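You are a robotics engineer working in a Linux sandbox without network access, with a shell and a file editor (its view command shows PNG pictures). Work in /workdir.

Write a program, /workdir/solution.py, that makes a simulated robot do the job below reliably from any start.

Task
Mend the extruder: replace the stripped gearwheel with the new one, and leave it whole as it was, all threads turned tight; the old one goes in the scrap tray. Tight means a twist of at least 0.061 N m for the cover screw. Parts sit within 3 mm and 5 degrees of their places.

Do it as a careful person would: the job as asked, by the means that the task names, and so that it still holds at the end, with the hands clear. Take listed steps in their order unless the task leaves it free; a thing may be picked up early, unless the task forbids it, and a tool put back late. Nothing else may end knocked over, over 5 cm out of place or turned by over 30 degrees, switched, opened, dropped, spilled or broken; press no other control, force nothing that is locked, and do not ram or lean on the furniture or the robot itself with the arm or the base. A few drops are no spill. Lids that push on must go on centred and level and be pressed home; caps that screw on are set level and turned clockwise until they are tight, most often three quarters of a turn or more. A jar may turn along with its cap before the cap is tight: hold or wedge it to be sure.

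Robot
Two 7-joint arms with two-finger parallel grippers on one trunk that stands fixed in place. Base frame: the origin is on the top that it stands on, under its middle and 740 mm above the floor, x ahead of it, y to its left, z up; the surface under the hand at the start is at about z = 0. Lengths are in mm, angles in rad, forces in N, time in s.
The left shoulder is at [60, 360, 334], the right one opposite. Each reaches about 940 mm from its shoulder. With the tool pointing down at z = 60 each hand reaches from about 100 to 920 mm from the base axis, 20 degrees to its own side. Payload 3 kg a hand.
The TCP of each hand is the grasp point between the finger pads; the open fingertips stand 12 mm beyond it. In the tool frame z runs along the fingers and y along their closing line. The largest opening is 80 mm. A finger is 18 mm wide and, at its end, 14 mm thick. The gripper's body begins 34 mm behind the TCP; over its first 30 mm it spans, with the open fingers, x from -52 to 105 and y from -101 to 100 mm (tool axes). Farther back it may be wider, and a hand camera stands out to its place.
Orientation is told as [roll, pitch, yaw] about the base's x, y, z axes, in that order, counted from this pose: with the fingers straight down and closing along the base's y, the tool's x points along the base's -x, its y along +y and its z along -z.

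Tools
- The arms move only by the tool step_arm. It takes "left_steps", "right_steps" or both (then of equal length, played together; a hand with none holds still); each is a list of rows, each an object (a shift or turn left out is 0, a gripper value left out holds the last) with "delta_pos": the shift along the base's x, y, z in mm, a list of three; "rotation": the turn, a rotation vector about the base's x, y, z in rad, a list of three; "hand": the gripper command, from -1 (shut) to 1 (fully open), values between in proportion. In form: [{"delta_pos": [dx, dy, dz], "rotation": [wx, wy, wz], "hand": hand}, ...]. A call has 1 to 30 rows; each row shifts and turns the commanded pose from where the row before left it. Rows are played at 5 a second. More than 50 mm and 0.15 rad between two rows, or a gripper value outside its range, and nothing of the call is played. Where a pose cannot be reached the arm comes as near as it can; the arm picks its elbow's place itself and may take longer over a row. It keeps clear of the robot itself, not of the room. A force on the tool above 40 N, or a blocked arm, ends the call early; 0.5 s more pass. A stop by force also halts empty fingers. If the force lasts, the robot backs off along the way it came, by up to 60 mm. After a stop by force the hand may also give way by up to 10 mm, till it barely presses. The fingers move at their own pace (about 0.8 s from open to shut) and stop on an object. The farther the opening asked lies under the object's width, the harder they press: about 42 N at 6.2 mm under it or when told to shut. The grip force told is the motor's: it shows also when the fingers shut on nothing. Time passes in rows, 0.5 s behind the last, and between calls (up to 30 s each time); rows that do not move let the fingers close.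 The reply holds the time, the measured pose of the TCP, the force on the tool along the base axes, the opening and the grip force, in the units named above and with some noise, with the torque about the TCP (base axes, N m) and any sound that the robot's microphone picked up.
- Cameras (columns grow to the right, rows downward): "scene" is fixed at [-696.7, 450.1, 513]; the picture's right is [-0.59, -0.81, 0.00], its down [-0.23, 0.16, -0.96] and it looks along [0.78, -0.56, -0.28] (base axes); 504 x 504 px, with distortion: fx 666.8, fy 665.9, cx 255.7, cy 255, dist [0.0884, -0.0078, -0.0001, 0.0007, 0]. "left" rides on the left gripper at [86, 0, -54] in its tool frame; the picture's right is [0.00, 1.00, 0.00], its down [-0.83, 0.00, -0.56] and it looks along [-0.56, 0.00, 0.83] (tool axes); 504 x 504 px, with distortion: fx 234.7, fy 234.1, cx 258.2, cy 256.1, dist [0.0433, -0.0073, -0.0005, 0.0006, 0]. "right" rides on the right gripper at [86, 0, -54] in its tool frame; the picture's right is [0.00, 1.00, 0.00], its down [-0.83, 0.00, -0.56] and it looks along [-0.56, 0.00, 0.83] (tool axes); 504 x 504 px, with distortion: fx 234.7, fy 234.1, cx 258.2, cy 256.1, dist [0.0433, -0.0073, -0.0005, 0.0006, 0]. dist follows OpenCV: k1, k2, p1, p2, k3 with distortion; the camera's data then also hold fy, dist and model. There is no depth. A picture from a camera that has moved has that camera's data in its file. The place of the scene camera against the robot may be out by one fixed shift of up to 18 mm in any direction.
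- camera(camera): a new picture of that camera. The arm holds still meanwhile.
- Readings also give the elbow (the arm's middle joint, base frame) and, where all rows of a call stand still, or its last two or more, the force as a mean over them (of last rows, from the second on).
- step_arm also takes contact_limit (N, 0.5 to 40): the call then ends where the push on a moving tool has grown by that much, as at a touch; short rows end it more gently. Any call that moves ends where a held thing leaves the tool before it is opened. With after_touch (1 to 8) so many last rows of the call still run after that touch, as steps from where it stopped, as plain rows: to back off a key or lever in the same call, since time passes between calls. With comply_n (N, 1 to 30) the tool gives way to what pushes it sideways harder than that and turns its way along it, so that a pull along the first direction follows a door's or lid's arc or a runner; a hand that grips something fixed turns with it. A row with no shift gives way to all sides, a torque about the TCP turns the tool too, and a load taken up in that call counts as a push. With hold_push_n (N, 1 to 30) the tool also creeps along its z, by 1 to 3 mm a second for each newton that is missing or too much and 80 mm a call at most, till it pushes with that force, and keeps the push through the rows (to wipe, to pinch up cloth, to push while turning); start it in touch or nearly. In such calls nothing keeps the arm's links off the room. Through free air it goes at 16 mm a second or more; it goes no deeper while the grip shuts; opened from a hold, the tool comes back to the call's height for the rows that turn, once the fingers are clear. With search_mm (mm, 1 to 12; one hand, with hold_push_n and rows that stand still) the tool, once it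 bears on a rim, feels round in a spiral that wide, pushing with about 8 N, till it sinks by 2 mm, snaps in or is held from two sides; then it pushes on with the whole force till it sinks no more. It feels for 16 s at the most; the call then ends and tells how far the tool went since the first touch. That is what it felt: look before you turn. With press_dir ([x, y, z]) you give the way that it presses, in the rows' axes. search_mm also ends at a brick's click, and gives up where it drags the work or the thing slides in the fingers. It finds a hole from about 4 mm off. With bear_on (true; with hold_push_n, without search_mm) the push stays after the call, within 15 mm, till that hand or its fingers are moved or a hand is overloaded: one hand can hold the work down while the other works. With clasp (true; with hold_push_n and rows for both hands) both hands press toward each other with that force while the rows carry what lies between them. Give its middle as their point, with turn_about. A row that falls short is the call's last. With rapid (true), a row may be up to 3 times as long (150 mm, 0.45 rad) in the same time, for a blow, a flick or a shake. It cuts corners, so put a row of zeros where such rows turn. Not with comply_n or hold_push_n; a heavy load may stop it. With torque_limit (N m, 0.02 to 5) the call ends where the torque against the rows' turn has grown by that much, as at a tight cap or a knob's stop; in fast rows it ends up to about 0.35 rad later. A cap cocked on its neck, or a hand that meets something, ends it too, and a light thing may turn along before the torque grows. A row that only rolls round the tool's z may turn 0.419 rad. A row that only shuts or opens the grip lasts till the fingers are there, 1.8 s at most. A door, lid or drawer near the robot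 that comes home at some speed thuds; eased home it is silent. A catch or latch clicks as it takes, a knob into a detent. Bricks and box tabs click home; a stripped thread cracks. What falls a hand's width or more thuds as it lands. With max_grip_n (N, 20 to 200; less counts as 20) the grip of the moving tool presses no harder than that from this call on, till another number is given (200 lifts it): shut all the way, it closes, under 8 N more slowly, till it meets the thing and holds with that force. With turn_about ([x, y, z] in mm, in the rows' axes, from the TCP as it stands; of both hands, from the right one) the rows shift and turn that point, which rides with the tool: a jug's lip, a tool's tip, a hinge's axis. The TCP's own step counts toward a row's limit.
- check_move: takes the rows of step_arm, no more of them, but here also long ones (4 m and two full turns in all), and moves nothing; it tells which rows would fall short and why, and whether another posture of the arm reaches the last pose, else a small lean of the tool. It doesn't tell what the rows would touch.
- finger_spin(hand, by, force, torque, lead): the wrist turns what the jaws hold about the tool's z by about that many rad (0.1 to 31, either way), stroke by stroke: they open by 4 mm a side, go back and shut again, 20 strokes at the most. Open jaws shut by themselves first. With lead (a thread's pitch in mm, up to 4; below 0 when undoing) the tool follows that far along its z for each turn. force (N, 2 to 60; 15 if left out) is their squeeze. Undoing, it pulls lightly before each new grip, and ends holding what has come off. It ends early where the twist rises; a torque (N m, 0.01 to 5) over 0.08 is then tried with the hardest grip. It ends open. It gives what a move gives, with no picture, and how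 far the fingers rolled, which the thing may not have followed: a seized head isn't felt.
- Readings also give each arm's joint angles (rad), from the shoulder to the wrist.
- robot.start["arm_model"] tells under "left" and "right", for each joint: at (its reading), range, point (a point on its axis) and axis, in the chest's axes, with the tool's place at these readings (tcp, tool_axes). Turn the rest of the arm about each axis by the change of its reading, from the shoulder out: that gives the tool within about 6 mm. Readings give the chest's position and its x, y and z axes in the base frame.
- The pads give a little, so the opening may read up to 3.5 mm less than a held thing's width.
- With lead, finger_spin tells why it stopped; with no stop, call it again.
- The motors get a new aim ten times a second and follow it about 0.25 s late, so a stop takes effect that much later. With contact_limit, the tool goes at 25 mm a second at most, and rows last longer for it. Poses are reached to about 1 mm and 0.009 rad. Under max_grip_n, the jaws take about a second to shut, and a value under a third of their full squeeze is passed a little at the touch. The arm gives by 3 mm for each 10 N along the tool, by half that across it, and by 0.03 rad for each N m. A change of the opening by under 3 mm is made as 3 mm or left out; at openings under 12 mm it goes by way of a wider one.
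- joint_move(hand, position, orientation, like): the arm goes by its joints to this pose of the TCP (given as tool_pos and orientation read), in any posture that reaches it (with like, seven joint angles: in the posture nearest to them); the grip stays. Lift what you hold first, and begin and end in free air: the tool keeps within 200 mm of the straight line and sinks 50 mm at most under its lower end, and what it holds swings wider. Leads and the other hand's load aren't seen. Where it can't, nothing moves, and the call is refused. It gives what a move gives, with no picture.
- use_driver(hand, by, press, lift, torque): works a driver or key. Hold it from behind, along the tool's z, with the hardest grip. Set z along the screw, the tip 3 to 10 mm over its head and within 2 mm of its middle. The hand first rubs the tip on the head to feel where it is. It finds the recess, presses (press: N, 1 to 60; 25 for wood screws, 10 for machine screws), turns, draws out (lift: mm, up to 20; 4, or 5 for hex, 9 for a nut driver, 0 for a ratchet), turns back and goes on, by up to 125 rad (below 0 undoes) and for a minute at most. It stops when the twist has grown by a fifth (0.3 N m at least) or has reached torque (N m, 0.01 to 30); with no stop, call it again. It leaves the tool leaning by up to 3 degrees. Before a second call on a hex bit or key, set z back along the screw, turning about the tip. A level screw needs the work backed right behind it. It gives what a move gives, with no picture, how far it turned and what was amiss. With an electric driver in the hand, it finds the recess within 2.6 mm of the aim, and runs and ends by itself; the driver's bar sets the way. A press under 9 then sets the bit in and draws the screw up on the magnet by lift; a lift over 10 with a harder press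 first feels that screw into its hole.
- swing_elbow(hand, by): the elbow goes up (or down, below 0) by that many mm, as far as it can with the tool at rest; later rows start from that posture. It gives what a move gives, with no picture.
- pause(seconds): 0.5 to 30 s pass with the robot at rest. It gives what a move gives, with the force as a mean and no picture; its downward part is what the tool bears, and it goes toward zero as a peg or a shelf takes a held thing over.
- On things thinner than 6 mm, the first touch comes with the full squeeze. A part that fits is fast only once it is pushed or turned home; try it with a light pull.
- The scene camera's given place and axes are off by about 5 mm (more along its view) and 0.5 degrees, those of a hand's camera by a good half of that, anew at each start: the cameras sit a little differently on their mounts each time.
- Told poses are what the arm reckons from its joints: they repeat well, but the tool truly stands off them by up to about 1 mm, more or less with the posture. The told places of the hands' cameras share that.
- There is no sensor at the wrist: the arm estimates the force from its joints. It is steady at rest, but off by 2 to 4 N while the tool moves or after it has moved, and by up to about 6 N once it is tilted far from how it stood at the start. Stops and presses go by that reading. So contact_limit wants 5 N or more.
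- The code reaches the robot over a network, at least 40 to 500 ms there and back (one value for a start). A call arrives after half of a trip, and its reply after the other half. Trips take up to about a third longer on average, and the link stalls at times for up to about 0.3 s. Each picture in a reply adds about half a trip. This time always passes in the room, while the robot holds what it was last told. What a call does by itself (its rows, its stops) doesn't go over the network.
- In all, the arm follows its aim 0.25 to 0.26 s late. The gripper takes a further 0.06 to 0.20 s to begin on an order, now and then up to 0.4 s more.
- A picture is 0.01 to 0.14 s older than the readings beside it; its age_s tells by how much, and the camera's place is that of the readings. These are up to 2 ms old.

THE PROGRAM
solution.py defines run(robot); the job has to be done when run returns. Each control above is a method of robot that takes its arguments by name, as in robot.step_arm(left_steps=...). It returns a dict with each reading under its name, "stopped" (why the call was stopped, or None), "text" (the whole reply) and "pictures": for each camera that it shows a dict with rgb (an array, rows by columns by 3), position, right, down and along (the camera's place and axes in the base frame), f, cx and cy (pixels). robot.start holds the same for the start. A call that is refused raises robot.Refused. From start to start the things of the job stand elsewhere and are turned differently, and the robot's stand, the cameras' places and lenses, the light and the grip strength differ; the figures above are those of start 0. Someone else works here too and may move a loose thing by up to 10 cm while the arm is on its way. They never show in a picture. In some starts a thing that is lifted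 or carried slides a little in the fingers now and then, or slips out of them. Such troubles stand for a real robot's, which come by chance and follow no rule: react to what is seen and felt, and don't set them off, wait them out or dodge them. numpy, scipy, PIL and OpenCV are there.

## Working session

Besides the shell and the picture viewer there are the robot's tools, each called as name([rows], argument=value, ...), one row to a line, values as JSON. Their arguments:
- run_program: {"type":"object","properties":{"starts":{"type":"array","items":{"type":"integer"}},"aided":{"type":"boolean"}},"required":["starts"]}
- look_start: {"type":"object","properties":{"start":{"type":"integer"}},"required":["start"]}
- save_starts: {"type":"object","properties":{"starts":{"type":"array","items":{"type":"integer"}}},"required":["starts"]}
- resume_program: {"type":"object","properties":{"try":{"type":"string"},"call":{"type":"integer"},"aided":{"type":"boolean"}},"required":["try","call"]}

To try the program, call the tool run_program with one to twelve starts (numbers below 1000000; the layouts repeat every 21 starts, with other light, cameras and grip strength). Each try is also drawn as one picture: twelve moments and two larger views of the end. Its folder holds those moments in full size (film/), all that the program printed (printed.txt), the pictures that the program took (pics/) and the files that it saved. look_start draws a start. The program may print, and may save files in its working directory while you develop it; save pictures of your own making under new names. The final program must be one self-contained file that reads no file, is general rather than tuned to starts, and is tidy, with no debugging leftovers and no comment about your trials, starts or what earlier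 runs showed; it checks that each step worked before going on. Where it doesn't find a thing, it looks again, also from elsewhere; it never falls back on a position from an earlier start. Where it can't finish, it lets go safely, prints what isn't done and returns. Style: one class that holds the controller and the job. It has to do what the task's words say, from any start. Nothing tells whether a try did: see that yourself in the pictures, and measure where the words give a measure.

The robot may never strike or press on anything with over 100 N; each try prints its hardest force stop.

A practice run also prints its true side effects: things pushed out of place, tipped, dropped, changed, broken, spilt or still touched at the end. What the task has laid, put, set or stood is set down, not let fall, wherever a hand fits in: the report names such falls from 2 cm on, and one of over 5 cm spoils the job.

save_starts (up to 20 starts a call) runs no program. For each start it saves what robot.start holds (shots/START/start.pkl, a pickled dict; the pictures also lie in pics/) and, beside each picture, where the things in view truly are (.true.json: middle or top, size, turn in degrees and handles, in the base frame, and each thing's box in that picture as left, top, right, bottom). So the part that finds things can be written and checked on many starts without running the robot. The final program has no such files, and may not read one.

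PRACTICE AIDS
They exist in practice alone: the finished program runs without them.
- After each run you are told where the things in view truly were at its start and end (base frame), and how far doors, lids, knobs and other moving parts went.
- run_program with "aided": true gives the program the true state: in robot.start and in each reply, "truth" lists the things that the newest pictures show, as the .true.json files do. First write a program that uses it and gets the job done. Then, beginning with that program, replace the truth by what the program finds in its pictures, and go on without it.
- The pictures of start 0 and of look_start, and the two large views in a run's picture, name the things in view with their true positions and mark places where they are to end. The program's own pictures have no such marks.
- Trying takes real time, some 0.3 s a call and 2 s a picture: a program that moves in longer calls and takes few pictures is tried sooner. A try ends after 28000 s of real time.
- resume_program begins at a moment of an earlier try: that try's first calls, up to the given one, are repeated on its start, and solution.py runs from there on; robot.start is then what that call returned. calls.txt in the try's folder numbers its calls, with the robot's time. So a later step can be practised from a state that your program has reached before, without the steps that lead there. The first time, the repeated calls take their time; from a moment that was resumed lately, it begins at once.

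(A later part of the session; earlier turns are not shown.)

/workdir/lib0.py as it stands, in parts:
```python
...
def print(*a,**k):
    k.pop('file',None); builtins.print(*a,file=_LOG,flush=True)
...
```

run_program(starts=[6,27,48,69], aided=true)

```text
start 6: the program ran to its end; ended at 87 s after 51 calls; force stops 0; side effects: none; picture: runs/013_start6/film.png
truly, at the start (base frame, mm): gearwheel middle [318.0, -357.0, 16.0], turned 18.0 degrees; extruder cover middle [253.0, -205.0, 70.0], turned -90.0 degrees; cover screw middle [253.0, -178.0, 75.0], turned -90.0 degrees; cover screw middle [253.0, -232.0, 75.0], turned -90.0 degrees; stripped gearwheel middle [253.0, -210.0, 62.0], turned -90.0 degrees; scrap top [248.0, -55.0, 4.0], turned -90.0 degrees; red hex driver middle [270.0, -441.0, 78.0], turned -88.0 degrees; blue hex driver middle [363.0, 90.0, 83.0], turned -90.0 degrees; extruder leaflet middle [478.0, -230.0, 133.0], turned -84.0 degrees; tool stand middle [235.0, -396.0, 23.0], turned -88.0 degrees; purple knob middle [225.0, -551.0, 10.0], turned -75.0 degrees; fan grille middle [258.0, 105.0, 16.0], turned -90.0 degrees; scrap tray middle [248.0, -55.0, 13.0], turned -90.0 degrees; front cowl middle [345.0, 205.0, 15.0], turned -90.0 degrees; extruder body middle [253.0, -205.0, 37.0], turned -90.0 degrees; print head leaflet middle [532.0, 335.0, 133.0], turned -90.0 degrees
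truly, at the end (base frame, mm): extruder cover middle [253.0, -204.0, 70.0], turned -90.0 degrees; cover screw middle [253.0, -177.0, 75.0], turned -117.0 degrees; cover screw middle [253.0, -231.0, 75.0], turned -90.0 degrees; stripped gearwheel middle [253.0, -209.0, 62.0], turned -90.0 degrees; scrap top [248.0, -55.0, 4.0], turned -90.0 degrees; extruder body middle [253.0, -204.0, 37.0], turned -90.0 degrees; scrap tray middle [248.0, -55.0, 13.0], turned -90.0 degrees; extruder leaflet middle [478.0, -230.0, 133.0], turned -84.0 degrees; tool stand middle [235.0, -396.0, 23.0], turned -88.0 degrees; red hex driver middle [270.0, -441.0, 78.0], turned -88.0 degrees; blue hex driver middle [363.0, 90.0, 83.0], turned -90.0 degrees; fan grille middle [258.0, 105.0, 16.0], turned -90.0 degrees; cowl screw middle [253.0, 179.0, 17.0], turned -90.0 degrees; purple knob middle [225.0, -551.0, 10.0], turned -75.0 degrees; front cowl middle [345.0, 205.0, 15.0], turned -90.0 degrees

start 27: the program ran to its end; ended at 101 s after 51 calls; force stops 1, the hardest at 40 N; side effects: none; picture: runs/013_start27/film.png
truly, at the start (base frame, mm): gearwheel middle [318.0, -357.0, 16.0], turned 18.0 degrees; extruder cover middle [253.0, -205.0, 70.0], turned -90.0 degrees; cover screw middle [253.0, -178.0, 75.0], turned -90.0 degrees; cover screw middle [253.0, -232.0, 75.0], turned -90.0 degrees; scrap top [248.0, -55.0, 4.0], turned -90.0 degrees; extruder leaflet middle [478.0, -230.0, 133.0], turned -84.0 degrees; red hex driver middle [270.0, -441.0, 78.0], turned -88.0 degrees; blue hex driver middle [363.0, 90.0, 83.0], turned -90.0 degrees; mailer leaflet middle [554.0, -760.0, 133.0], turned -90.0 degrees; light switch rocker middle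 [734.0, -750.0, 453.0], turned to 7.0 degrees (shut -7.0, open 7.0); purple knob middle [225.0, -551.0, 10.0], turned -75.0 degrees; tool stand middle [235.0, -396.0, 23.0], turned -88.0 degrees; brown mailer left lid wing middle [276.0, -652.0, 2.0], turned to 0.0 degrees (shut 90.0, open 0.0); scrap tray middle [248.0, -55.0, 13.0], turned -90.0 degrees; print head leaflet middle [532.0, 335.0, 133.0], turned -90.0 degrees; brown mailer tuck flap middle [360.0, -760.0, 2.0], turned to -0.0 degrees (shut 90.0, open 0.0)
truly, at the end (base frame, mm): extruder cover middle [253.0, -203.0, 70.0], turned -91.0 degrees; cover screw middle [253.0, -176.0, 75.0], turned -125.0 degrees; cover screw middle [252.0, -230.0, 75.0], turned -91.0 degrees; stripped gearwheel middle [253.0, -208.0, 62.0], turned -91.0 degrees; scrap top [248.0, -55.0, 4.0], turned -90.0 degrees; extruder body middle [253.0, -203.0, 37.0], turned -91.0 degrees; scrap tray middle [248.0, -55.0, 13.0], turned -90.0 degrees; extruder leaflet middle [478.0, -230.0, 133.0], turned -84.0 degrees; tool stand middle [235.0, -396.0, 23.0], turned -88.0 degrees; red hex driver middle [270.0, -441.0, 78.0], turned -88.0 degrees; blue hex driver middle [363.0, 90.0, 83.0], turned -90.0 degrees; fan grille middle [258.0, 105.0, 16.0], turned -90.0 degrees; purple knob middle [225.0, -551.0, 10.0], turned -75.0 degrees; front cowl middle [345.0, 205.0, 15.0], turned -90.0 degrees
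truly, parts that move: light switch rocker turns from -7 (shut) to 7 (open) degrees: 7 at the start, 7 to 7 on the way, 7 at the end; brown mailer left lid wing turns from 90 (shut) to 0 (open) degrees: 0 at the start, 0 to 0 on the way, 0 at the end; brown mailer tuck flap turns from 90 (shut) to 0 (open) degrees: -0 at the start, -0 to -0 on the way, -0 at the end

start 48: the program ran to its end; ended at 93 s after 51 calls; force stops 1, the hardest at 40 N; side effects: none; picture: runs/013_start48/film.png
truly, at the start (base frame, mm): gearwheel middle [318.0, -357.0, 16.0], turned 18.0 degrees; extruder cover middle [253.0, -205.0, 70.0], turned -90.0 degrees; cover screw middle [253.0, -178.0, 75.0], turned -90.0 degrees; cover screw middle [253.0, -232.0, 75.0], turned -90.0 degrees; stripped gearwheel middle [253.0, -210.0, 62.0], turned -90.0 degrees; scrap top [248.0, -55.0, 4.0], turned -90.0 degrees; red hex driver middle [270.0, -441.0, 78.0], turned -88.0 degrees; extruder leaflet middle [478.0, -230.0, 133.0], turned -84.0 degrees; purple knob middle [225.0, -551.0, 10.0], turned -75.0 degrees; blue hex driver middle [363.0, 90.0, 83.0], turned -90.0 degrees; brown mailer left lid wing middle [276.0, -652.0, 2.0], turned to 0.0 degrees (shut 90.0, open 0.0); tool stand middle [235.0, -396.0, 23.0], turned -88.0 degrees; brown mailer left back ear middle [184.0, -638.0, 2.0], turned to 0.0 degrees (shut 90.0, open 0.0); mailer leaflet middle [554.0, -760.0, 133.0], turned -90.0 degrees; brown mailer tuck flap middle [360.0, -760.0, 2.0], turned to -0.0 degrees (shut 90.0, open 0.0); brown mailer lid middle [275.0, -760.0, 2.0], turned to -0.0 degrees (shut 90.0, open 0.0)
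truly, at the end (base frame, mm): gearwheel middle [318.0, -357.0, 16.0], turned 18.0 degrees; extruder cover middle [253.0, -204.0, 70.0], turned -90.0 degrees; cover screw middle [253.0, -177.0, 75.0], turned -125.0 degrees; cover screw middle [253.0, -231.0, 75.0], turned -90.0 degrees; stripped gearwheel middle [253.0, -209.0, 62.0], turned -90.0 degrees; scrap top [248.0, -55.0, 4.0], turned -90.0 degrees; extruder body middle [253.0, -204.0, 37.0], turned -90.0 degrees; scrap tray middle [248.0, -55.0, 13.0], turned -90.0 degrees; extruder leaflet middle [478.0, -230.0, 133.0], turned -84.0 degrees; tool stand middle [235.0, -396.0, 23.0], turned -88.0 degrees; blue hex driver middle [363.0, 90.0, 83.0], turned -90.0 degrees; fan grille middle [258.0, 105.0, 16.0], turned -90.0 degrees; purple knob middle [225.0, -551.0, 10.0], turned -75.0 degrees
truly, parts that move: brown mailer left lid wing turns from 90 (shut) to 0 (open) degrees: 0 at the start, 0 to 0 on the way, 0 at the end; brown mailer left back ear turns from 90 (shut) to 0 (open) degrees: 0 at the start, 0 to 0 on the way, 0 at the end; brown mailer tuck flap turns from 90 (shut) to 0 (open) degrees: -0 at the start, -0 to -0 on the way, -0 at the end; brown mailer lid turns from 90 (shut) to 0 (open) degrees: -0 at the start, -0 to -0 on the way, -0 at the end; light switch rocker turns from -7 (shut) to 7 (open) degrees: 7 at the start, 7 to 7 on the way, 7 at the end; brown mailer left inner wall turns from 90 (shut) to 0 (open) degrees: 0 at the start, 0 to 0 on the way, 0 at the end

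start 69: the program ran to its end; ended at 78 s after 51 calls; force stops 1, the hardest at 40 N; side effects: none; picture: runs/013_start69/film.png
truly, at the start (base frame, mm): gearwheel middle [318.0, -357.0, 16.0], turned 18.0 degrees; extruder cover middle [253.0, -205.0, 70.0], turned -90.0 degrees; cover screw middle [253.0, -178.0, 75.0], turned -90.0 degrees; cover screw middle [253.0, -232.0, 75.0], turned -90.0 degrees; stripped gearwheel middle [253.0, -210.0, 62.0], turned -90.0 degrees; scrap top [248.0, -55.0, 4.0], turned -90.0 degrees; extruder leaflet middle [478.0, -230.0, 133.0], turned -84.0 degrees; red hex driver middle [270.0, -441.0, 78.0], turned -88.0 degrees; mailer leaflet middle [554.0, -760.0, 133.0], turned -90.0 degrees; light switch rocker middle [734.0, -750.0, 453.0], turned to 7.0 degrees (shut -7.0, open 7.0); purple knob middle [225.0, -551.0, 10.0], turned -75.0 degrees; tool stand middle [235.0, -396.0, 23.0], turned -88.0 degrees; brown mailer left lid wing middle [276.0, -652.0, 2.0], turned to 0.0 degrees (shut 90.0, open 0.0); extruder body middle [253.0, -205.0, 37.0], turned -90.0 degrees; scrap tray middle [248.0, -55.0, 13.0], turned -90.0 degrees; brown mailer tuck flap middle [360.0, -760.0, 2.0], turned to -0.0 degrees (shut 90.0, open 0.0)
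truly, at the end (base frame, mm): gearwheel middle [318.0, -357.0, 16.0], turned 18.0 degrees; extruder cover middle [253.0, -204.0, 70.0], turned -90.0 degrees; cover screw middle [253.0, -177.0, 75.0], turned -114.0 degrees; cover screw middle [253.0, -231.0, 75.0], turned -90.0 degrees; stripped gearwheel middle [253.0, -209.0, 62.0], turned -90.0 degrees; scrap top [248.0, -55.0, 4.0], turned -90.0 degrees; extruder body middle [253.0, -204.0, 37.0], turned -90.0 degrees; scrap tray middle [248.0, -55.0, 13.0], turned -90.0 degrees; extruder leaflet middle [478.0, -230.0, 133.0], turned -84.0 degrees; tool stand middle [235.0, -396.0, 23.0], turned -88.0 degrees; red hex driver middle [270.0, -441.0, 78.0], turned -88.0 degrees; fan grille middle [258.0, 105.0, 16.0], turned -90.0 degrees; purple knob middle [225.0, -551.0, 10.0], turned -75.0 degrees
truly, parts that move: light switch rocker turns from -7 (shut) to 7 (open) degrees: 7 at the start, 7 to 7 on the way, 7 at the end; brown mailer left lid wing turns from 90 (shut) to 0 (open) degrees: 0 at the start, 0 to 0 on the way, 0 at the end; brown mailer tuck flap turns from 90 (shut) to 0 (open) degrees: -0 at the start, -0 to -0 on the way, -0 at the end; brown mailer left inner wall turns from 90 (shut) to 0 (open) degrees: 0 at the start, 0 to 0 on the way, 0 at the end
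```

```bash
cd /workdir; for d in runs/013_*; do echo $d; cat $d/log.txt | cut -c1-330; done
```

```text
runs/013_start27
z 91.3 90.8 rolled -103 from 40.0 to -19.0 w 6.7 41.9 tz 0.08 None
z 92.5 92.4 rolled -103 from 13.0 to -32.0 w 6.2 42.3 tz 0.0 None
z 93.7 95.2 rolled -102 from -31.0 to -32.0 w 0.0 31.9 tz 0.03 stopped in row 18 (left hand): the held thing left the tool; the commanded pose is now the measured one
z 92.5 92.4 rolled -103 from 11.0 to -33.0 w 6.2 41.9 tz 0.04 None
[(92.9, 0.71), (92.9, 3.16, 6.2), (92.8, 8.09, 6.2), (92.7, 10.44, 6.2), (92.6, 12.66, 6.2), (92.4, 16.34, 6.2), (92.2, 18.68, 6.2), (92.1, 21.08, 6.2)]
STOPPED stopped in row 1 (left hand): the force on the tool passed its limit at 40 N (the readings are from after the stop); the commanded pose is now the measured one
>> finger_spin {'hand': 'left', 'by': 2.0, 'force': 60, 'lead': 0.8, 'torque': 0.2} 
 t: 100.1 | tool_pos: [252.3, -176.0, 92.4] | orientation: [0.0, -0.002, 2.798] | contact_force: [1.1, 0.7, -0.4] | mean force: [1.2, 0.94, -0.45] | torque: [-0.04, 0.08, 0.07] | gripper_width: 13.4 | grasp_force: 0.2 | stops so far: 1, the hardest at 40 N | fingers rolled: 2.007 | strokes: 3
-34.0
runs/013_start48
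z 91.3 90.7 rolled -103 from 40.0 to -20.0 w 6.7 39.9 tz -0.14 None
z 92.5 92.6 rolled -104 from 14.0 to -31.0 w 6.2 39.6 tz -0.41 None
z 93.7 93.2 rolled -103 from -30.0 to -30.0 w 6.2 39.8 tz -0.15 None
z 92.5 92.3 rolled -104 from 11.0 to -33.0 w 6.2 39.8 tz -0.22 None
[(93.4, 0.37), (93.1, 5.02, 6.2), (93.0, 8.18, 6.2), (92.9, 10.37, 6.2), (92.8, 15.09, 6.2), (92.7, 17.5, 6.2), (92.4, 19.64, 6.2), (91.6, 22.76, 6.2)]
STOPPED stopped in row 1 (left hand): the force on the tool passed its limit at 40 N (the readings are from after the stop); the commanded pose is now the measured one
>> finger_spin {'hand': 'left', 'by': 2.0, 'force': 60, 'lead': 0.8, 'torque': 0.2} 
 t: 92.9 | tool_pos: [251.9, -177.0, 91.7] | orientation: [-0.002, 0.013, 2.808] | contact_force: [0.9, -0.7, -1.6] | mean force: [0.51, -0.33, -1.76] | torque: [0.13, 0.0, -0.32] | gripper_width: 13.6 | grasp_force: 0.0 | stops so far: 1, the hardest at 40 N | fingers rolled: 2.007 | strokes: 3
-35.0
runs/013_start6
z 91.3 92.1 rolled -103 from 40.0 to -23.0 w 6.3 32.1 tz 0.1 None
z 92.5 93.0 rolled -103 from 11.0 to -24.0 w 6.2 31.9 tz 0.19 None
z 93.7 93.9 rolled -103 from 11.0 to -19.0 w 6.4 32.1 tz 0.11 None
z 92.5 92.8 rolled -103 from 12.0 to -26.0 w 6.3 32.2 tz -0.06 None
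[(93.1, 3.01), (93.1, 7.74, 6.2), (93.1, 10.15, 6.2), (93.0, 14.7, 6.2), (92.6, 16.7, 6.2), (92.1, 18.63, 6.3), (92.0, 22.44, 6.3), (91.9, 24.91, 6.3)]
>> finger_spin {'hand': 'left', 'by': 2.0, 'force': 60, 'lead': 0.8, 'torque': 0.2} 
 t: 86.5 | tool_pos: [252.2, -176.9, 92.5] | orientation: [0.0, -0.002, 2.779] | contact_force: [0.4, -0.4, 0.4] | mean force: [0.47, -0.31, 0.5] | torque: [-0.03, 0.04, 0.07] | gripper_width: 13.2 | grasp_force: 0.0 | fingers rolled: 2.007 | strokes: 2
-27.0
runs/013_start69
z 91.3 90.7 rolled -103 from 40.0 to -14.0 w 7.2 24.6 tz 0.13 None
z 92.5 92.8 rolled -103 from 13.0 to -21.0 w 6.4 25.2 tz 0.12 None
z 93.7 93.2 rolled -103 from 11.0 to -22.0 w 6.4 25.1 tz 0.06 None
z 92.5 92.4 rolled -103 from 11.0 to -23.0 w 6.4 24.9 tz 0.01 None
[(93.3, -0.6), (93.3, 1.61, 6.4), (93.2, 6.3, 6.4), (93.1, 8.7, 6.4), (92.9, 12.79, 6.4), (92.4, 14.59, 6.4), (92.3, 17.7, 6.4), (92.2, 20.04, 6.4)]
STOPPED stopped in row 1 (left hand): the force on the tool passed its limit at 40 N (the readings are from after the stop); the commanded pose is now the measured one
>> finger_spin {'hand': 'left', 'by': 2.0, 'force': 60, 'lead': 0.8, 'torque': 0.2} 
 t: 78.1 | tool_pos: [251.5, -176.8, 91.5] | orientation: [-0.003, -0.002, 2.782] | contact_force: [-0.9, -0.5, -2.1] | mean force: [-1.17, -0.01, -1.44] | torque: [0.16, -0.22, 0.05] | gripper_width: 13.8 | grasp_force: 0.1 | stops so far: 1, the hardest at 40 N | fingers rolled: 2.007 | strokes: 2
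-24.0
```

```bash
cd /workdir && ls && cat lib0.py && cat mk.sh && cat kin.py && cat mont.py && ls runs
```

```text
e1.py
e2.py
e3.py
e4.py
e5.py
e6.py
e7.py
e8.py
e9.py
kin.py
lib0.py
mk.sh
mont.py
pics
runs
shots
solution.py
start0
tab.py
tmp
import numpy as np, cv2, pickle, json
from scipy.spatial.transform import Rotation as Rot
import builtins
_LOG=open('log.txt','w')
def print(*a,**k):
    k.pop('file',None); builtins.print(*a,file=_LOG,flush=True)
R0=np.diag([-1.,1,-1])
def rpy2R(o): return Rot.from_euler('xyz',o).as_matrix()@R0
def R2rpy(R): return Rot.from_matrix(R@R0).as_euler('xyz')
def down(yaw=0,pitch=0,roll=0):
    return Rot.from_euler('z',yaw).as_matrix()@Rot.from_euler('xy',[roll,pitch]).as_matrix()@R0
class X:
    def __init__(s,robot):
        s.r=robot; s.last=robot.start; s.n=0; s.log=[]
        s.truth={}
        s.note(robot.start)
    def note(s,rep):
        s.last={**s.last,**rep}
        for t in rep.get('truth',[]) or []:
            if isinstance(t,dict): s.truth.setdefault(t['name'],[]).append(t)
        return rep
    def call(s,name,show=False,**k):
        rep=getattr(s.r,name)(**k)
        if name!='check_move': s.note(rep)
        if show: print('>>',name,{a:b for a,b in k.items() if 'steps' not in a},'\n',s.short(rep))
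        return rep
    def short(s,rep,h=None):
        L=[l for l in rep['text'].split('\n') if not l.startswith(('chest','pictures')) and not l.startswith(getattr(s,'mute','right_'))]
        return ' | '.join(l.replace('left_','').replace('right_','') for l in L if not any(w in l for w in getattr(s,'hide',('elbow','joint angles','joints allow'))))
    def pos(s,h): return np.array(s.last[h+'_tool_pos'],float)
    def R(s,h): return rpy2R(s.last[h+'_orientation'])
    def rows(s,h,p,R=None,step=40,hand=None,astep=0.14):
        d=np.array(p,float)-s.pos(h)
        w=Rot.from_matrix(R@s.R(h).T).as_rotvec() if R is not None else np.zeros(3)
        n=max(1,int(np.ceil(np.linalg.norm(d)/step)),int(np.ceil(np.linalg.norm(w)/astep)))
        row={'delta_pos':(d/n).tolist(),'rotation':(w/n).tolist()}
        if hand is not None: row['hand']=hand
        return [row]*n
    def go(s,h,p,R=None,step=40,hand=None,show=False,**k):
        rows=s.rows(h,p,R,step,hand)
        for i in range(0,len(rows),30):
            rep=s.call('step_arm',show=show,**{h+'_steps':rows[i:i+30]},**k)
            if rep['stopped']:
                print('STOPPED',rep['stopped']); break
        return rep
    def grip(s,h,w,show=False,**k):
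        return s.call('step_arm',show=show,**{h+'_steps':[{'hand':w/40-1}]},**k)
    def pic(s,cam,name):
        rep=s.call('camera',camera=cam)
        p=dict(rep['pictures'][cam]); 
        d={k:v for k,v in s.last.items() if k!='pictures'}
        pickle.dump((p,d),open(f'{name}.pkl','wb'))
        cv2.imwrite(f'{name}.png',p['rgb'][...,::-1])
        return p
def tr(x,names=('cover screw','extruder cover','extruder body','gearwheel')):
    print('   T',' ; '.join(f"{t['name'].split()[-1][:4] if 'strip' not in t['name'] else 'old'} {[int(v) for v in t['centre']]} y{t.get('yaw')} t{t.get('tilt')}" for t in x.last.get('truth',[]) if any(n in t['name'] for n in names)))

def park(x):
    p=x.pos('right'); q=x.pos('left')
    x.call('step_arm',right_steps=[{'delta_pos':[0,0,(450-p[2])/5]}]*5,left_steps=[{'delta_pos':[0,0,(380-q[2])/5]}]*5)
    x.go('right',[200,-820,450],down(-1.0),step=48)
def roll(x,h,a,dz=0,hand=None,extra=0,step=0.41,**k):
    # a: turn about base z
    n=int(np.ceil(abs(a)/step)); 
    z=x.R(h)[:,2]
    rows=[{'rotation':[0,0,a/n],'delta_pos':[0,0,dz/n]} for i in range(n)]
    return x.call('step_arm',**{h+'_steps':rows+[{}]*extra},**k)
def look(x,name=None):
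    if name: x.pic('left',name)
    else: x.call('camera',camera='left')
    tr(x)
def safe(f):
    def g(robot):
        try: f(robot)
        except Exception:
            import traceback; print(traceback.format_exc())
    return g
#!/bin/bash
cat lib0.py "$1" > solution.py
import numpy as np, pickle
from scipy.spatial.transform import Rotation as Rot
from scipy.optimize import least_squares
R0=np.diag([-1.,1,-1])
def rpy2R(o): return Rot.from_euler('xyz',o).as_matrix()@R0
def down(yaw=0,pitch=0,roll=0):
    return Rot.from_euler('z',yaw).as_matrix()@Rot.from_euler('xy',[roll,pitch]).as_matrix()@R0
class Arm:
    def __init__(s,start,h):
        m=start['arm_model'][h]
        s.at=np.array(m['at']); s.rng=np.array(m['range']); s.pt=np.array(m['point']); s.ax=np.array(m['axis'])
        s.ax/=np.linalg.norm(s.ax,axis=1)[:,None]
        s.tcp=np.array(m['tcp']); s.R=np.array(m['tool_axes']).T
        s.c=np.array(start['chest position'])
    def fk(s,q,all=False):
        R=np.eye(3); t=np.zeros(3); pts=[]; axs=[]
        for i in range(7):
            pts.append(R@s.pt[i]+t+s.c); axs.append(R@s.ax[i])
            Ri=Rot.from_rotvec(s.ax[i]*(q[i]-s.at[i])).as_matrix()
            t=t+R@(s.pt[i]-Ri@s.pt[i]); R=R@Ri
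        p=R@s.tcp+t+s.c
        return (p,R@s.R,np.array(pts),np.array(axs)) if all else (p,R@s.R)
    def ik(s,p,R,q0,n=100,margin=0.03):
        q=np.array(q0,float); lo=s.rng[:,0]+margin; hi=s.rng[:,1]-margin
        for it in range(n):
            a,B,P,A=s.fk(q,True)
            e=np.r_[(p-a)/300,Rot.from_matrix(R@B.T).as_rotvec()]
            if np.abs(e).max()<1e-3: return q,True
            J=np.vstack([np.cross(A,a-P).T/300,A.T])
            for k in range(2):
                dq=J.T@np.linalg.solve(J@J.T+1e-3*np.eye(6),e)
                bl=((q<=lo+1e-6)&(dq<0))|((q>=hi-1e-6)&(dq>0))
                if not bl.any(): break
                J[:,bl]=0
            dq*=min(1,0.3/np.abs(dq).max())
            q=np.clip(q+dq,lo,hi)
        return q,False
if __name__=='__main__':
    st=pickle.load(open('shots/0/start.pkl','rb'))
    rs=np.random.RandomState(0)
    np.set_printoptions(precision=2,suppress=True,linewidth=200)
    for h in['left','right']:
        a=Arm(st,h)
        for p in [(253,-155,88),(203,-155,88),(253,-232,88),(253,-332,88),(253,-378,88),(253,-432,88),(253,-432,160),(253,-410,60),(248,-255,25),(39,-180,25),(137,-228,25),(247,-417,25),(315,-410,25),(346,-366,25),(190,-380,20),(120,-570,20),(204,-612,130),(237,-366,130),(183,-527,130)]:
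            sols=[]
            for k in range(12):
                q0=a.at if k==0 else rs.uniform(a.rng[:,0],a.rng[:,1])
                q,ok=a.ik(np.array(p,float),down(),q0)
                if ok: sols.append((k,q))
            print(h,p,len(sols),*( [sols[0][0],sols[0][1],a.fk(sols[0][1],True)[2][3].round()] if sols else []))
import sys,cv2,numpy as np
# usage: mont.py out cols scale [crop=x0,y0,x1,y1] files...
out,cols,sc=sys.argv[1],int(sys.argv[2]),float(sys.argv[3]); fs=sys.argv[4:]
crop=None
if fs[0].startswith('crop='): crop=list(map(int,fs[0][5:].split(','))); fs=fs[1:]
ims=[]
for f in fs:
    im=cv2.imread(f)
    if crop: im=im[crop[1]:crop[3],crop[0]:crop[2]]
    im=cv2.resize(im,None,fx=sc,fy=sc,interpolation=cv2.INTER_CUBIC if sc>1 else cv2.INTER_AREA)
    cv2.putText(im,'/'.join(f.split('/')[-2:])[-40:],(3,14),0,0.45,(0,255,255),1)
    ims.append(im)
H=max(i.shape[0] for i in ims);W=max(i.shape[1] for i in ims)
ims=[cv2.copyMakeBorder(i,0,H-i.shape[0],0,W-i.shape[1],0) for i in ims]
while len(ims)%cols: ims.append(np.zeros_like(ims[0]))
cv2.imwrite(out,np.vstack([np.hstack(ims[i:i+cols]) for i in range(0,len(ims),cols)]))
002_start1
003_start6
004_start6
005_start6
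006_start6
007_start6
008_start21
008_start23
008_start24
008_start26
008_start28
008_start30
008_start34
008_start35
008_start36
008_start37
008_start38
008_start40
009_start2
010_start6
011_start6
012_start27
012_start48
012_start6
012_start69
013_start27
013_start48
013_start6
013_start69
```

```bash
cd /workdir && cat solution.py | tail -80; ls runs/004_start6 runs/005_start6; cat shots/6/*.true.json 2>/dev/null | head -150; ls shots/6 shots/6/*
```

```text
    def short(s,rep,h=None):
        L=[l for l in rep['text'].split('\n') if not l.startswith(('chest','pictures')) and not l.startswith(getattr(s,'mute','right_'))]
        return ' | '.join(l.replace('left_','').replace('right_','') for l in L if not any(w in l for w in getattr(s,'hide',('elbow','joint angles','joints allow'))))
    def pos(s,h): return np.array(s.last[h+'_tool_pos'],float)
    def R(s,h): return rpy2R(s.last[h+'_orientation'])
    def rows(s,h,p,R=None,step=40,hand=None,astep=0.14):
        d=np.array(p,float)-s.pos(h)
        w=Rot.from_matrix(R@s.R(h).T).as_rotvec() if R is not None else np.zeros(3)
        n=max(1,int(np.ceil(np.linalg.norm(d)/step)),int(np.ceil(np.linalg.norm(w)/astep)))
        row={'delta_pos':(d/n).tolist(),'rotation':(w/n).tolist()}
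        if hand is not None: row['hand']=hand
        return [row]*n
    def go(s,h,p,R=None,step=40,hand=None,show=False,**k):
        rows=s.rows(h,p,R,step,hand)
        for i in range(0,len(rows),30):
            rep=s.call('step_arm',show=show,**{h+'_steps':rows[i:i+30]},**k)
            if rep['stopped']:
                print('STOPPED',rep['stopped']); break
        return rep
    def grip(s,h,w,show=False,**k):
        return s.call('step_arm',show=show,**{h+'_steps':[{'hand':w/40-1}]},**k)
    def pic(s,cam,name):
        rep=s.call('camera',camera=cam)
        p=dict(rep['pictures'][cam]); 
        d={k:v for k,v in s.last.items() if k!='pictures'}
        pickle.dump((p,d),open(f'{name}.pkl','wb'))
        cv2.imwrite(f'{name}.png',p['rgb'][...,::-1])
        return p
def tr(x,names=('cover screw','extruder cover','extruder body','gearwheel')):
    print('   T',' ; '.join(f"{t['name'].split()[-1][:4] if 'strip' not in t['name'] else 'old'} {[int(v) for v in t['centre']]} y{t.get('yaw')} t{t.get('tilt')}" for t in x.last.get('truth',[]) if any(n in t['name'] for n in names)))

def park(x):
    p=x.pos('right'); q=x.pos('left')
    x.call('step_arm',right_steps=[{'delta_pos':[0,0,(450-p[2])/5]}]*5,left_steps=[{'delta_pos':[0,0,(380-q[2])/5]}]*5)
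    x.go('right',[200,-820,450],down(-1.0),step=48)
def roll(x,h,a,dz=0,hand=None,extra=0,step=0.41,**k):
    # a: turn about base z
    n=int(np.ceil(abs(a)/step)); 
    z=x.R(h)[:,2]
    rows=[{'rotation':[0,0,a/n],'delta_pos':[0,0,dz/n]} for i in range(n)]
    return x.call('step_arm',**{h+'_steps':rows+[{}]*extra},**k)
def look(x,name=None):
    if name: x.pic('left',name)
    else: x.call('camera',camera='left')
    tr(x)
def safe(f):
    def g(robot):
        try: f(robot)
        except Exception:
            import traceback; print(traceback.format_exc())
    return g
import time
def syaw(x):
    x.call('camera',camera='left')
    s=[t for t in x.last['truth'] if t['name']=='cover screw']; b=[t for t in x.last['truth'] if t['name']=='extruder cover'][0]
    s=max(s,key=lambda t:t['centre'][1]); return s['yaw']-b['yaw']
def yaw(x): return x.last['left_orientation'][2]
@safe
def run(robot):
    x=X(robot); h='left'
    park(x)
    x.go(h,[280,-178,330],down())
    x.go(h,[253,-178,105],down(-1.5),hand=-0.6)
    for z,sp in [(91.3,0.1),(92.5,0.1),(93.7,0.1),(92.5,0.4)]:
        x.go(h,[253,-178,100],down(-1.5)); x.go(h,[253,-178,z],down(-1.5),step=3)
        x.call('step_arm',left_steps=[{'hand':-1},{}])
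        roll(x,h,0.7,step=0.2); s0=syaw(x); y=yaw(x)
        r=roll(x,h,-1.8,step=sp)
        print('z',z,x.pos(h)[2],'rolled',round(np.degrees(yaw(x)-y)),'from',s0,'to',syaw(x),'w',r['left_gripper_width'],r['left_grasp_force'],'tz',r['left_torque'][2],r['stopped'])
        x.grip(h,16)
    x.go(h,[253,-178,100],down(-1.5)); x.go(h,[253,-178,93.5],down(-1.5),step=3)
    r=x.call('step_arm',left_steps=[{'hand':-1},{},{},{}])
    out=[(r['left_tool_pos'][2],r['left_mean force'][2])]
    for k in range(7):
        r=x.call('step_arm',left_steps=[{'delta_pos':[0,0,-1.5]},{},{},{}]); out.append((r['left_tool_pos'][2],r['left_mean force'][2],r['left_gripper_width']))
        if r['stopped']: break
    print(out)
    x.go(h,[253,-178,92],down(-1.5),hand=-0.6)
    x.go(h,[253,-178,100],down(-1.5)); x.go(h,[253,-178,91.5],down(-1.5),step=3)
    x.call('finger_spin',show=True,hand=h,by=2.0,force=60,lead=0.8,torque=0.2); print(syaw(x))
runs/004_start6:
calls.txt
ex105.pkl
ex105.png
ex110f.pkl
ex110f.png
ex120.pkl
ex120.png
ex125p.pkl
ex125p.png
ex200.pkl
ex200.png
film
film.png
leaf.pkl
leaf.png
over.pkl
over.png
pics
printed.txt
solution.py
stand.pkl
stand.png

runs/005_start6:
at.pkl
at.png
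calls.txt
film
film.png
o20.pkl
o20.png
pics
printed.txt
shut.pkl
shut.png
solution.py
sp1.pkl
sp1.png
sp2.pkl
sp2.png
shots/6/start.pkl

shots/6:
pics
start.pkl

shots/6/pics:
000_left.json
000_left.png
000_left.true.json
000_right.json
000_right.png
000_right.true.json
000_scene.json
000_scene.png
000_scene.true.json
```

```bash
cd /workdir && python3 mont.py tmp/m.png 3 1 runs/004_start6/{over,leaf,ex200,ex120,ex125p,stand}.png; python3 - <<'E'
import pickle
p,d=pickle.load(open('runs/004_start6/over.pkl','rb'))
for t in d['truth']: print(t)
E
```

```text
{'name': 'gearwheel', 'centre': [318.0, -357.0, 16.0], 'size': [26.0, 26.0, 31.0], 'yaw': 18.0, 'tilt': 0, 'foot_top_z': [0.0, 31.0]}
{'name': 'extruder cover', 'centre': [253.0, -205.0, 70.0], 'size': [70.0, 40.0, 16.0], 'yaw': -90.0, 'tilt': 0, 'foot_top_z': [63.0, 78.0]}
{'name': 'cover screw', 'centre': [253.0, -178.0, 75.0], 'size': [8.0, 8.0, 15.0], 'yaw': -90.0, 'tilt': 0, 'foot_top_z': [68.0, 83.0]}
{'name': 'cover screw', 'centre': [253.0, -232.0, 75.0], 'size': [8.0, 8.0, 15.0], 'yaw': -90.0, 'tilt': 0, 'foot_top_z': [68.0, 83.0]}
{'name': 'stripped gearwheel', 'centre': [253.0, -210.0, 62.0], 'size': [26.0, 26.0, 31.0], 'yaw': -90.0, 'tilt': 0, 'foot_top_z': [46.0, 77.0]}
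{'name': 'scrap', 'top': [248.0, -55.0, 4.0], 'size': [94.0, 79.0], 'yaw': -90.0}
{'name': 'red hex driver', 'centre': [270.0, -441.0, 78.0], 'size': [25.0, 25.0, 142.0], 'yaw': -88.0, 'tilt': 1, 'foot_top_z': [7.0, 149.0]}
{'name': 'extruder leaflet', 'centre': [478.0, -230.0, 133.0], 'size': [420.0, 193.0, 265.0], 'yaw': -84.0, 'tilt': 0, 'foot_top_z': [0.0, 265.0]}
{'name': 'tool stand', 'centre': [235.0, -396.0, 23.0], 'size': [130.0, 100.0, 46.0], 'yaw': -88.0, 'tilt': 0, 'foot_top_z': [0.0, 46.0]}
{'name': 'purple knob', 'centre': [225.0, -551.0, 10.0], 'size': [44.0, 46.0, 20.0], 'yaw': -75.0, 'tilt': 0, 'foot_top_z': [0.0, 20.0]}
{'name': 'extruder body', 'centre': [253.0, -205.0, 37.0], 'size': [130.0, 100.0, 73.0], 'yaw': -90.0, 'tilt': 0, 'foot_top_z': [0.0, 73.0]}
{'name': 'scrap tray', 'centre': [248.0, -55.0, 13.0], 'size': [100.0, 85.0, 26.0], 'yaw': -90.0, 'tilt': 0, 'foot_top_z': [0.0, 26.0]}
{'name': 'brown mailer left lid wing', 'centre': [276.0, -652.0, 2.0], 'handles': [[289.0, -632.0, 2.0]], 'moves': 'turns', 'axis': [1.0, 0.0, 0.0], 'pivot': [273.0, -673.0, 2.0], 'now': 0.0, 'shut_open': [90.0, 0.0]}
{'name': 'blue hex driver', 'centre': [363.0, 90.0, 83.0], 'size': [25.0, 25.0, 142.0], 'yaw': -90.0, 'tilt': 0, 'foot_top_z': [12.0, 154.0]}
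{'name': 'brown mailer left back ear', 'centre': [184.0, -638.0, 2.0], 'handles': [[180.0, -616.0, 2.0]], 'moves': 'turns', 'axis': [1.0, 0.0, 0.0], 'pivot': [187.0, -665.0, 2.0], 'now': 0.0, 'shut_open': [90.0, 0.0]}
{'name': 'brown mailer left inner wall', 'centre': [95.0, -568.0, 2.0], 'handles': [[95.0, -548.0, 2.0]], 'moves': 'turns', 'axis': [1.0, 0.0, 0.0], 'pivot': [95.0, -597.0, 2.0], 'now': 0.0, 'shut_open': [90.0, 0.0]}
```

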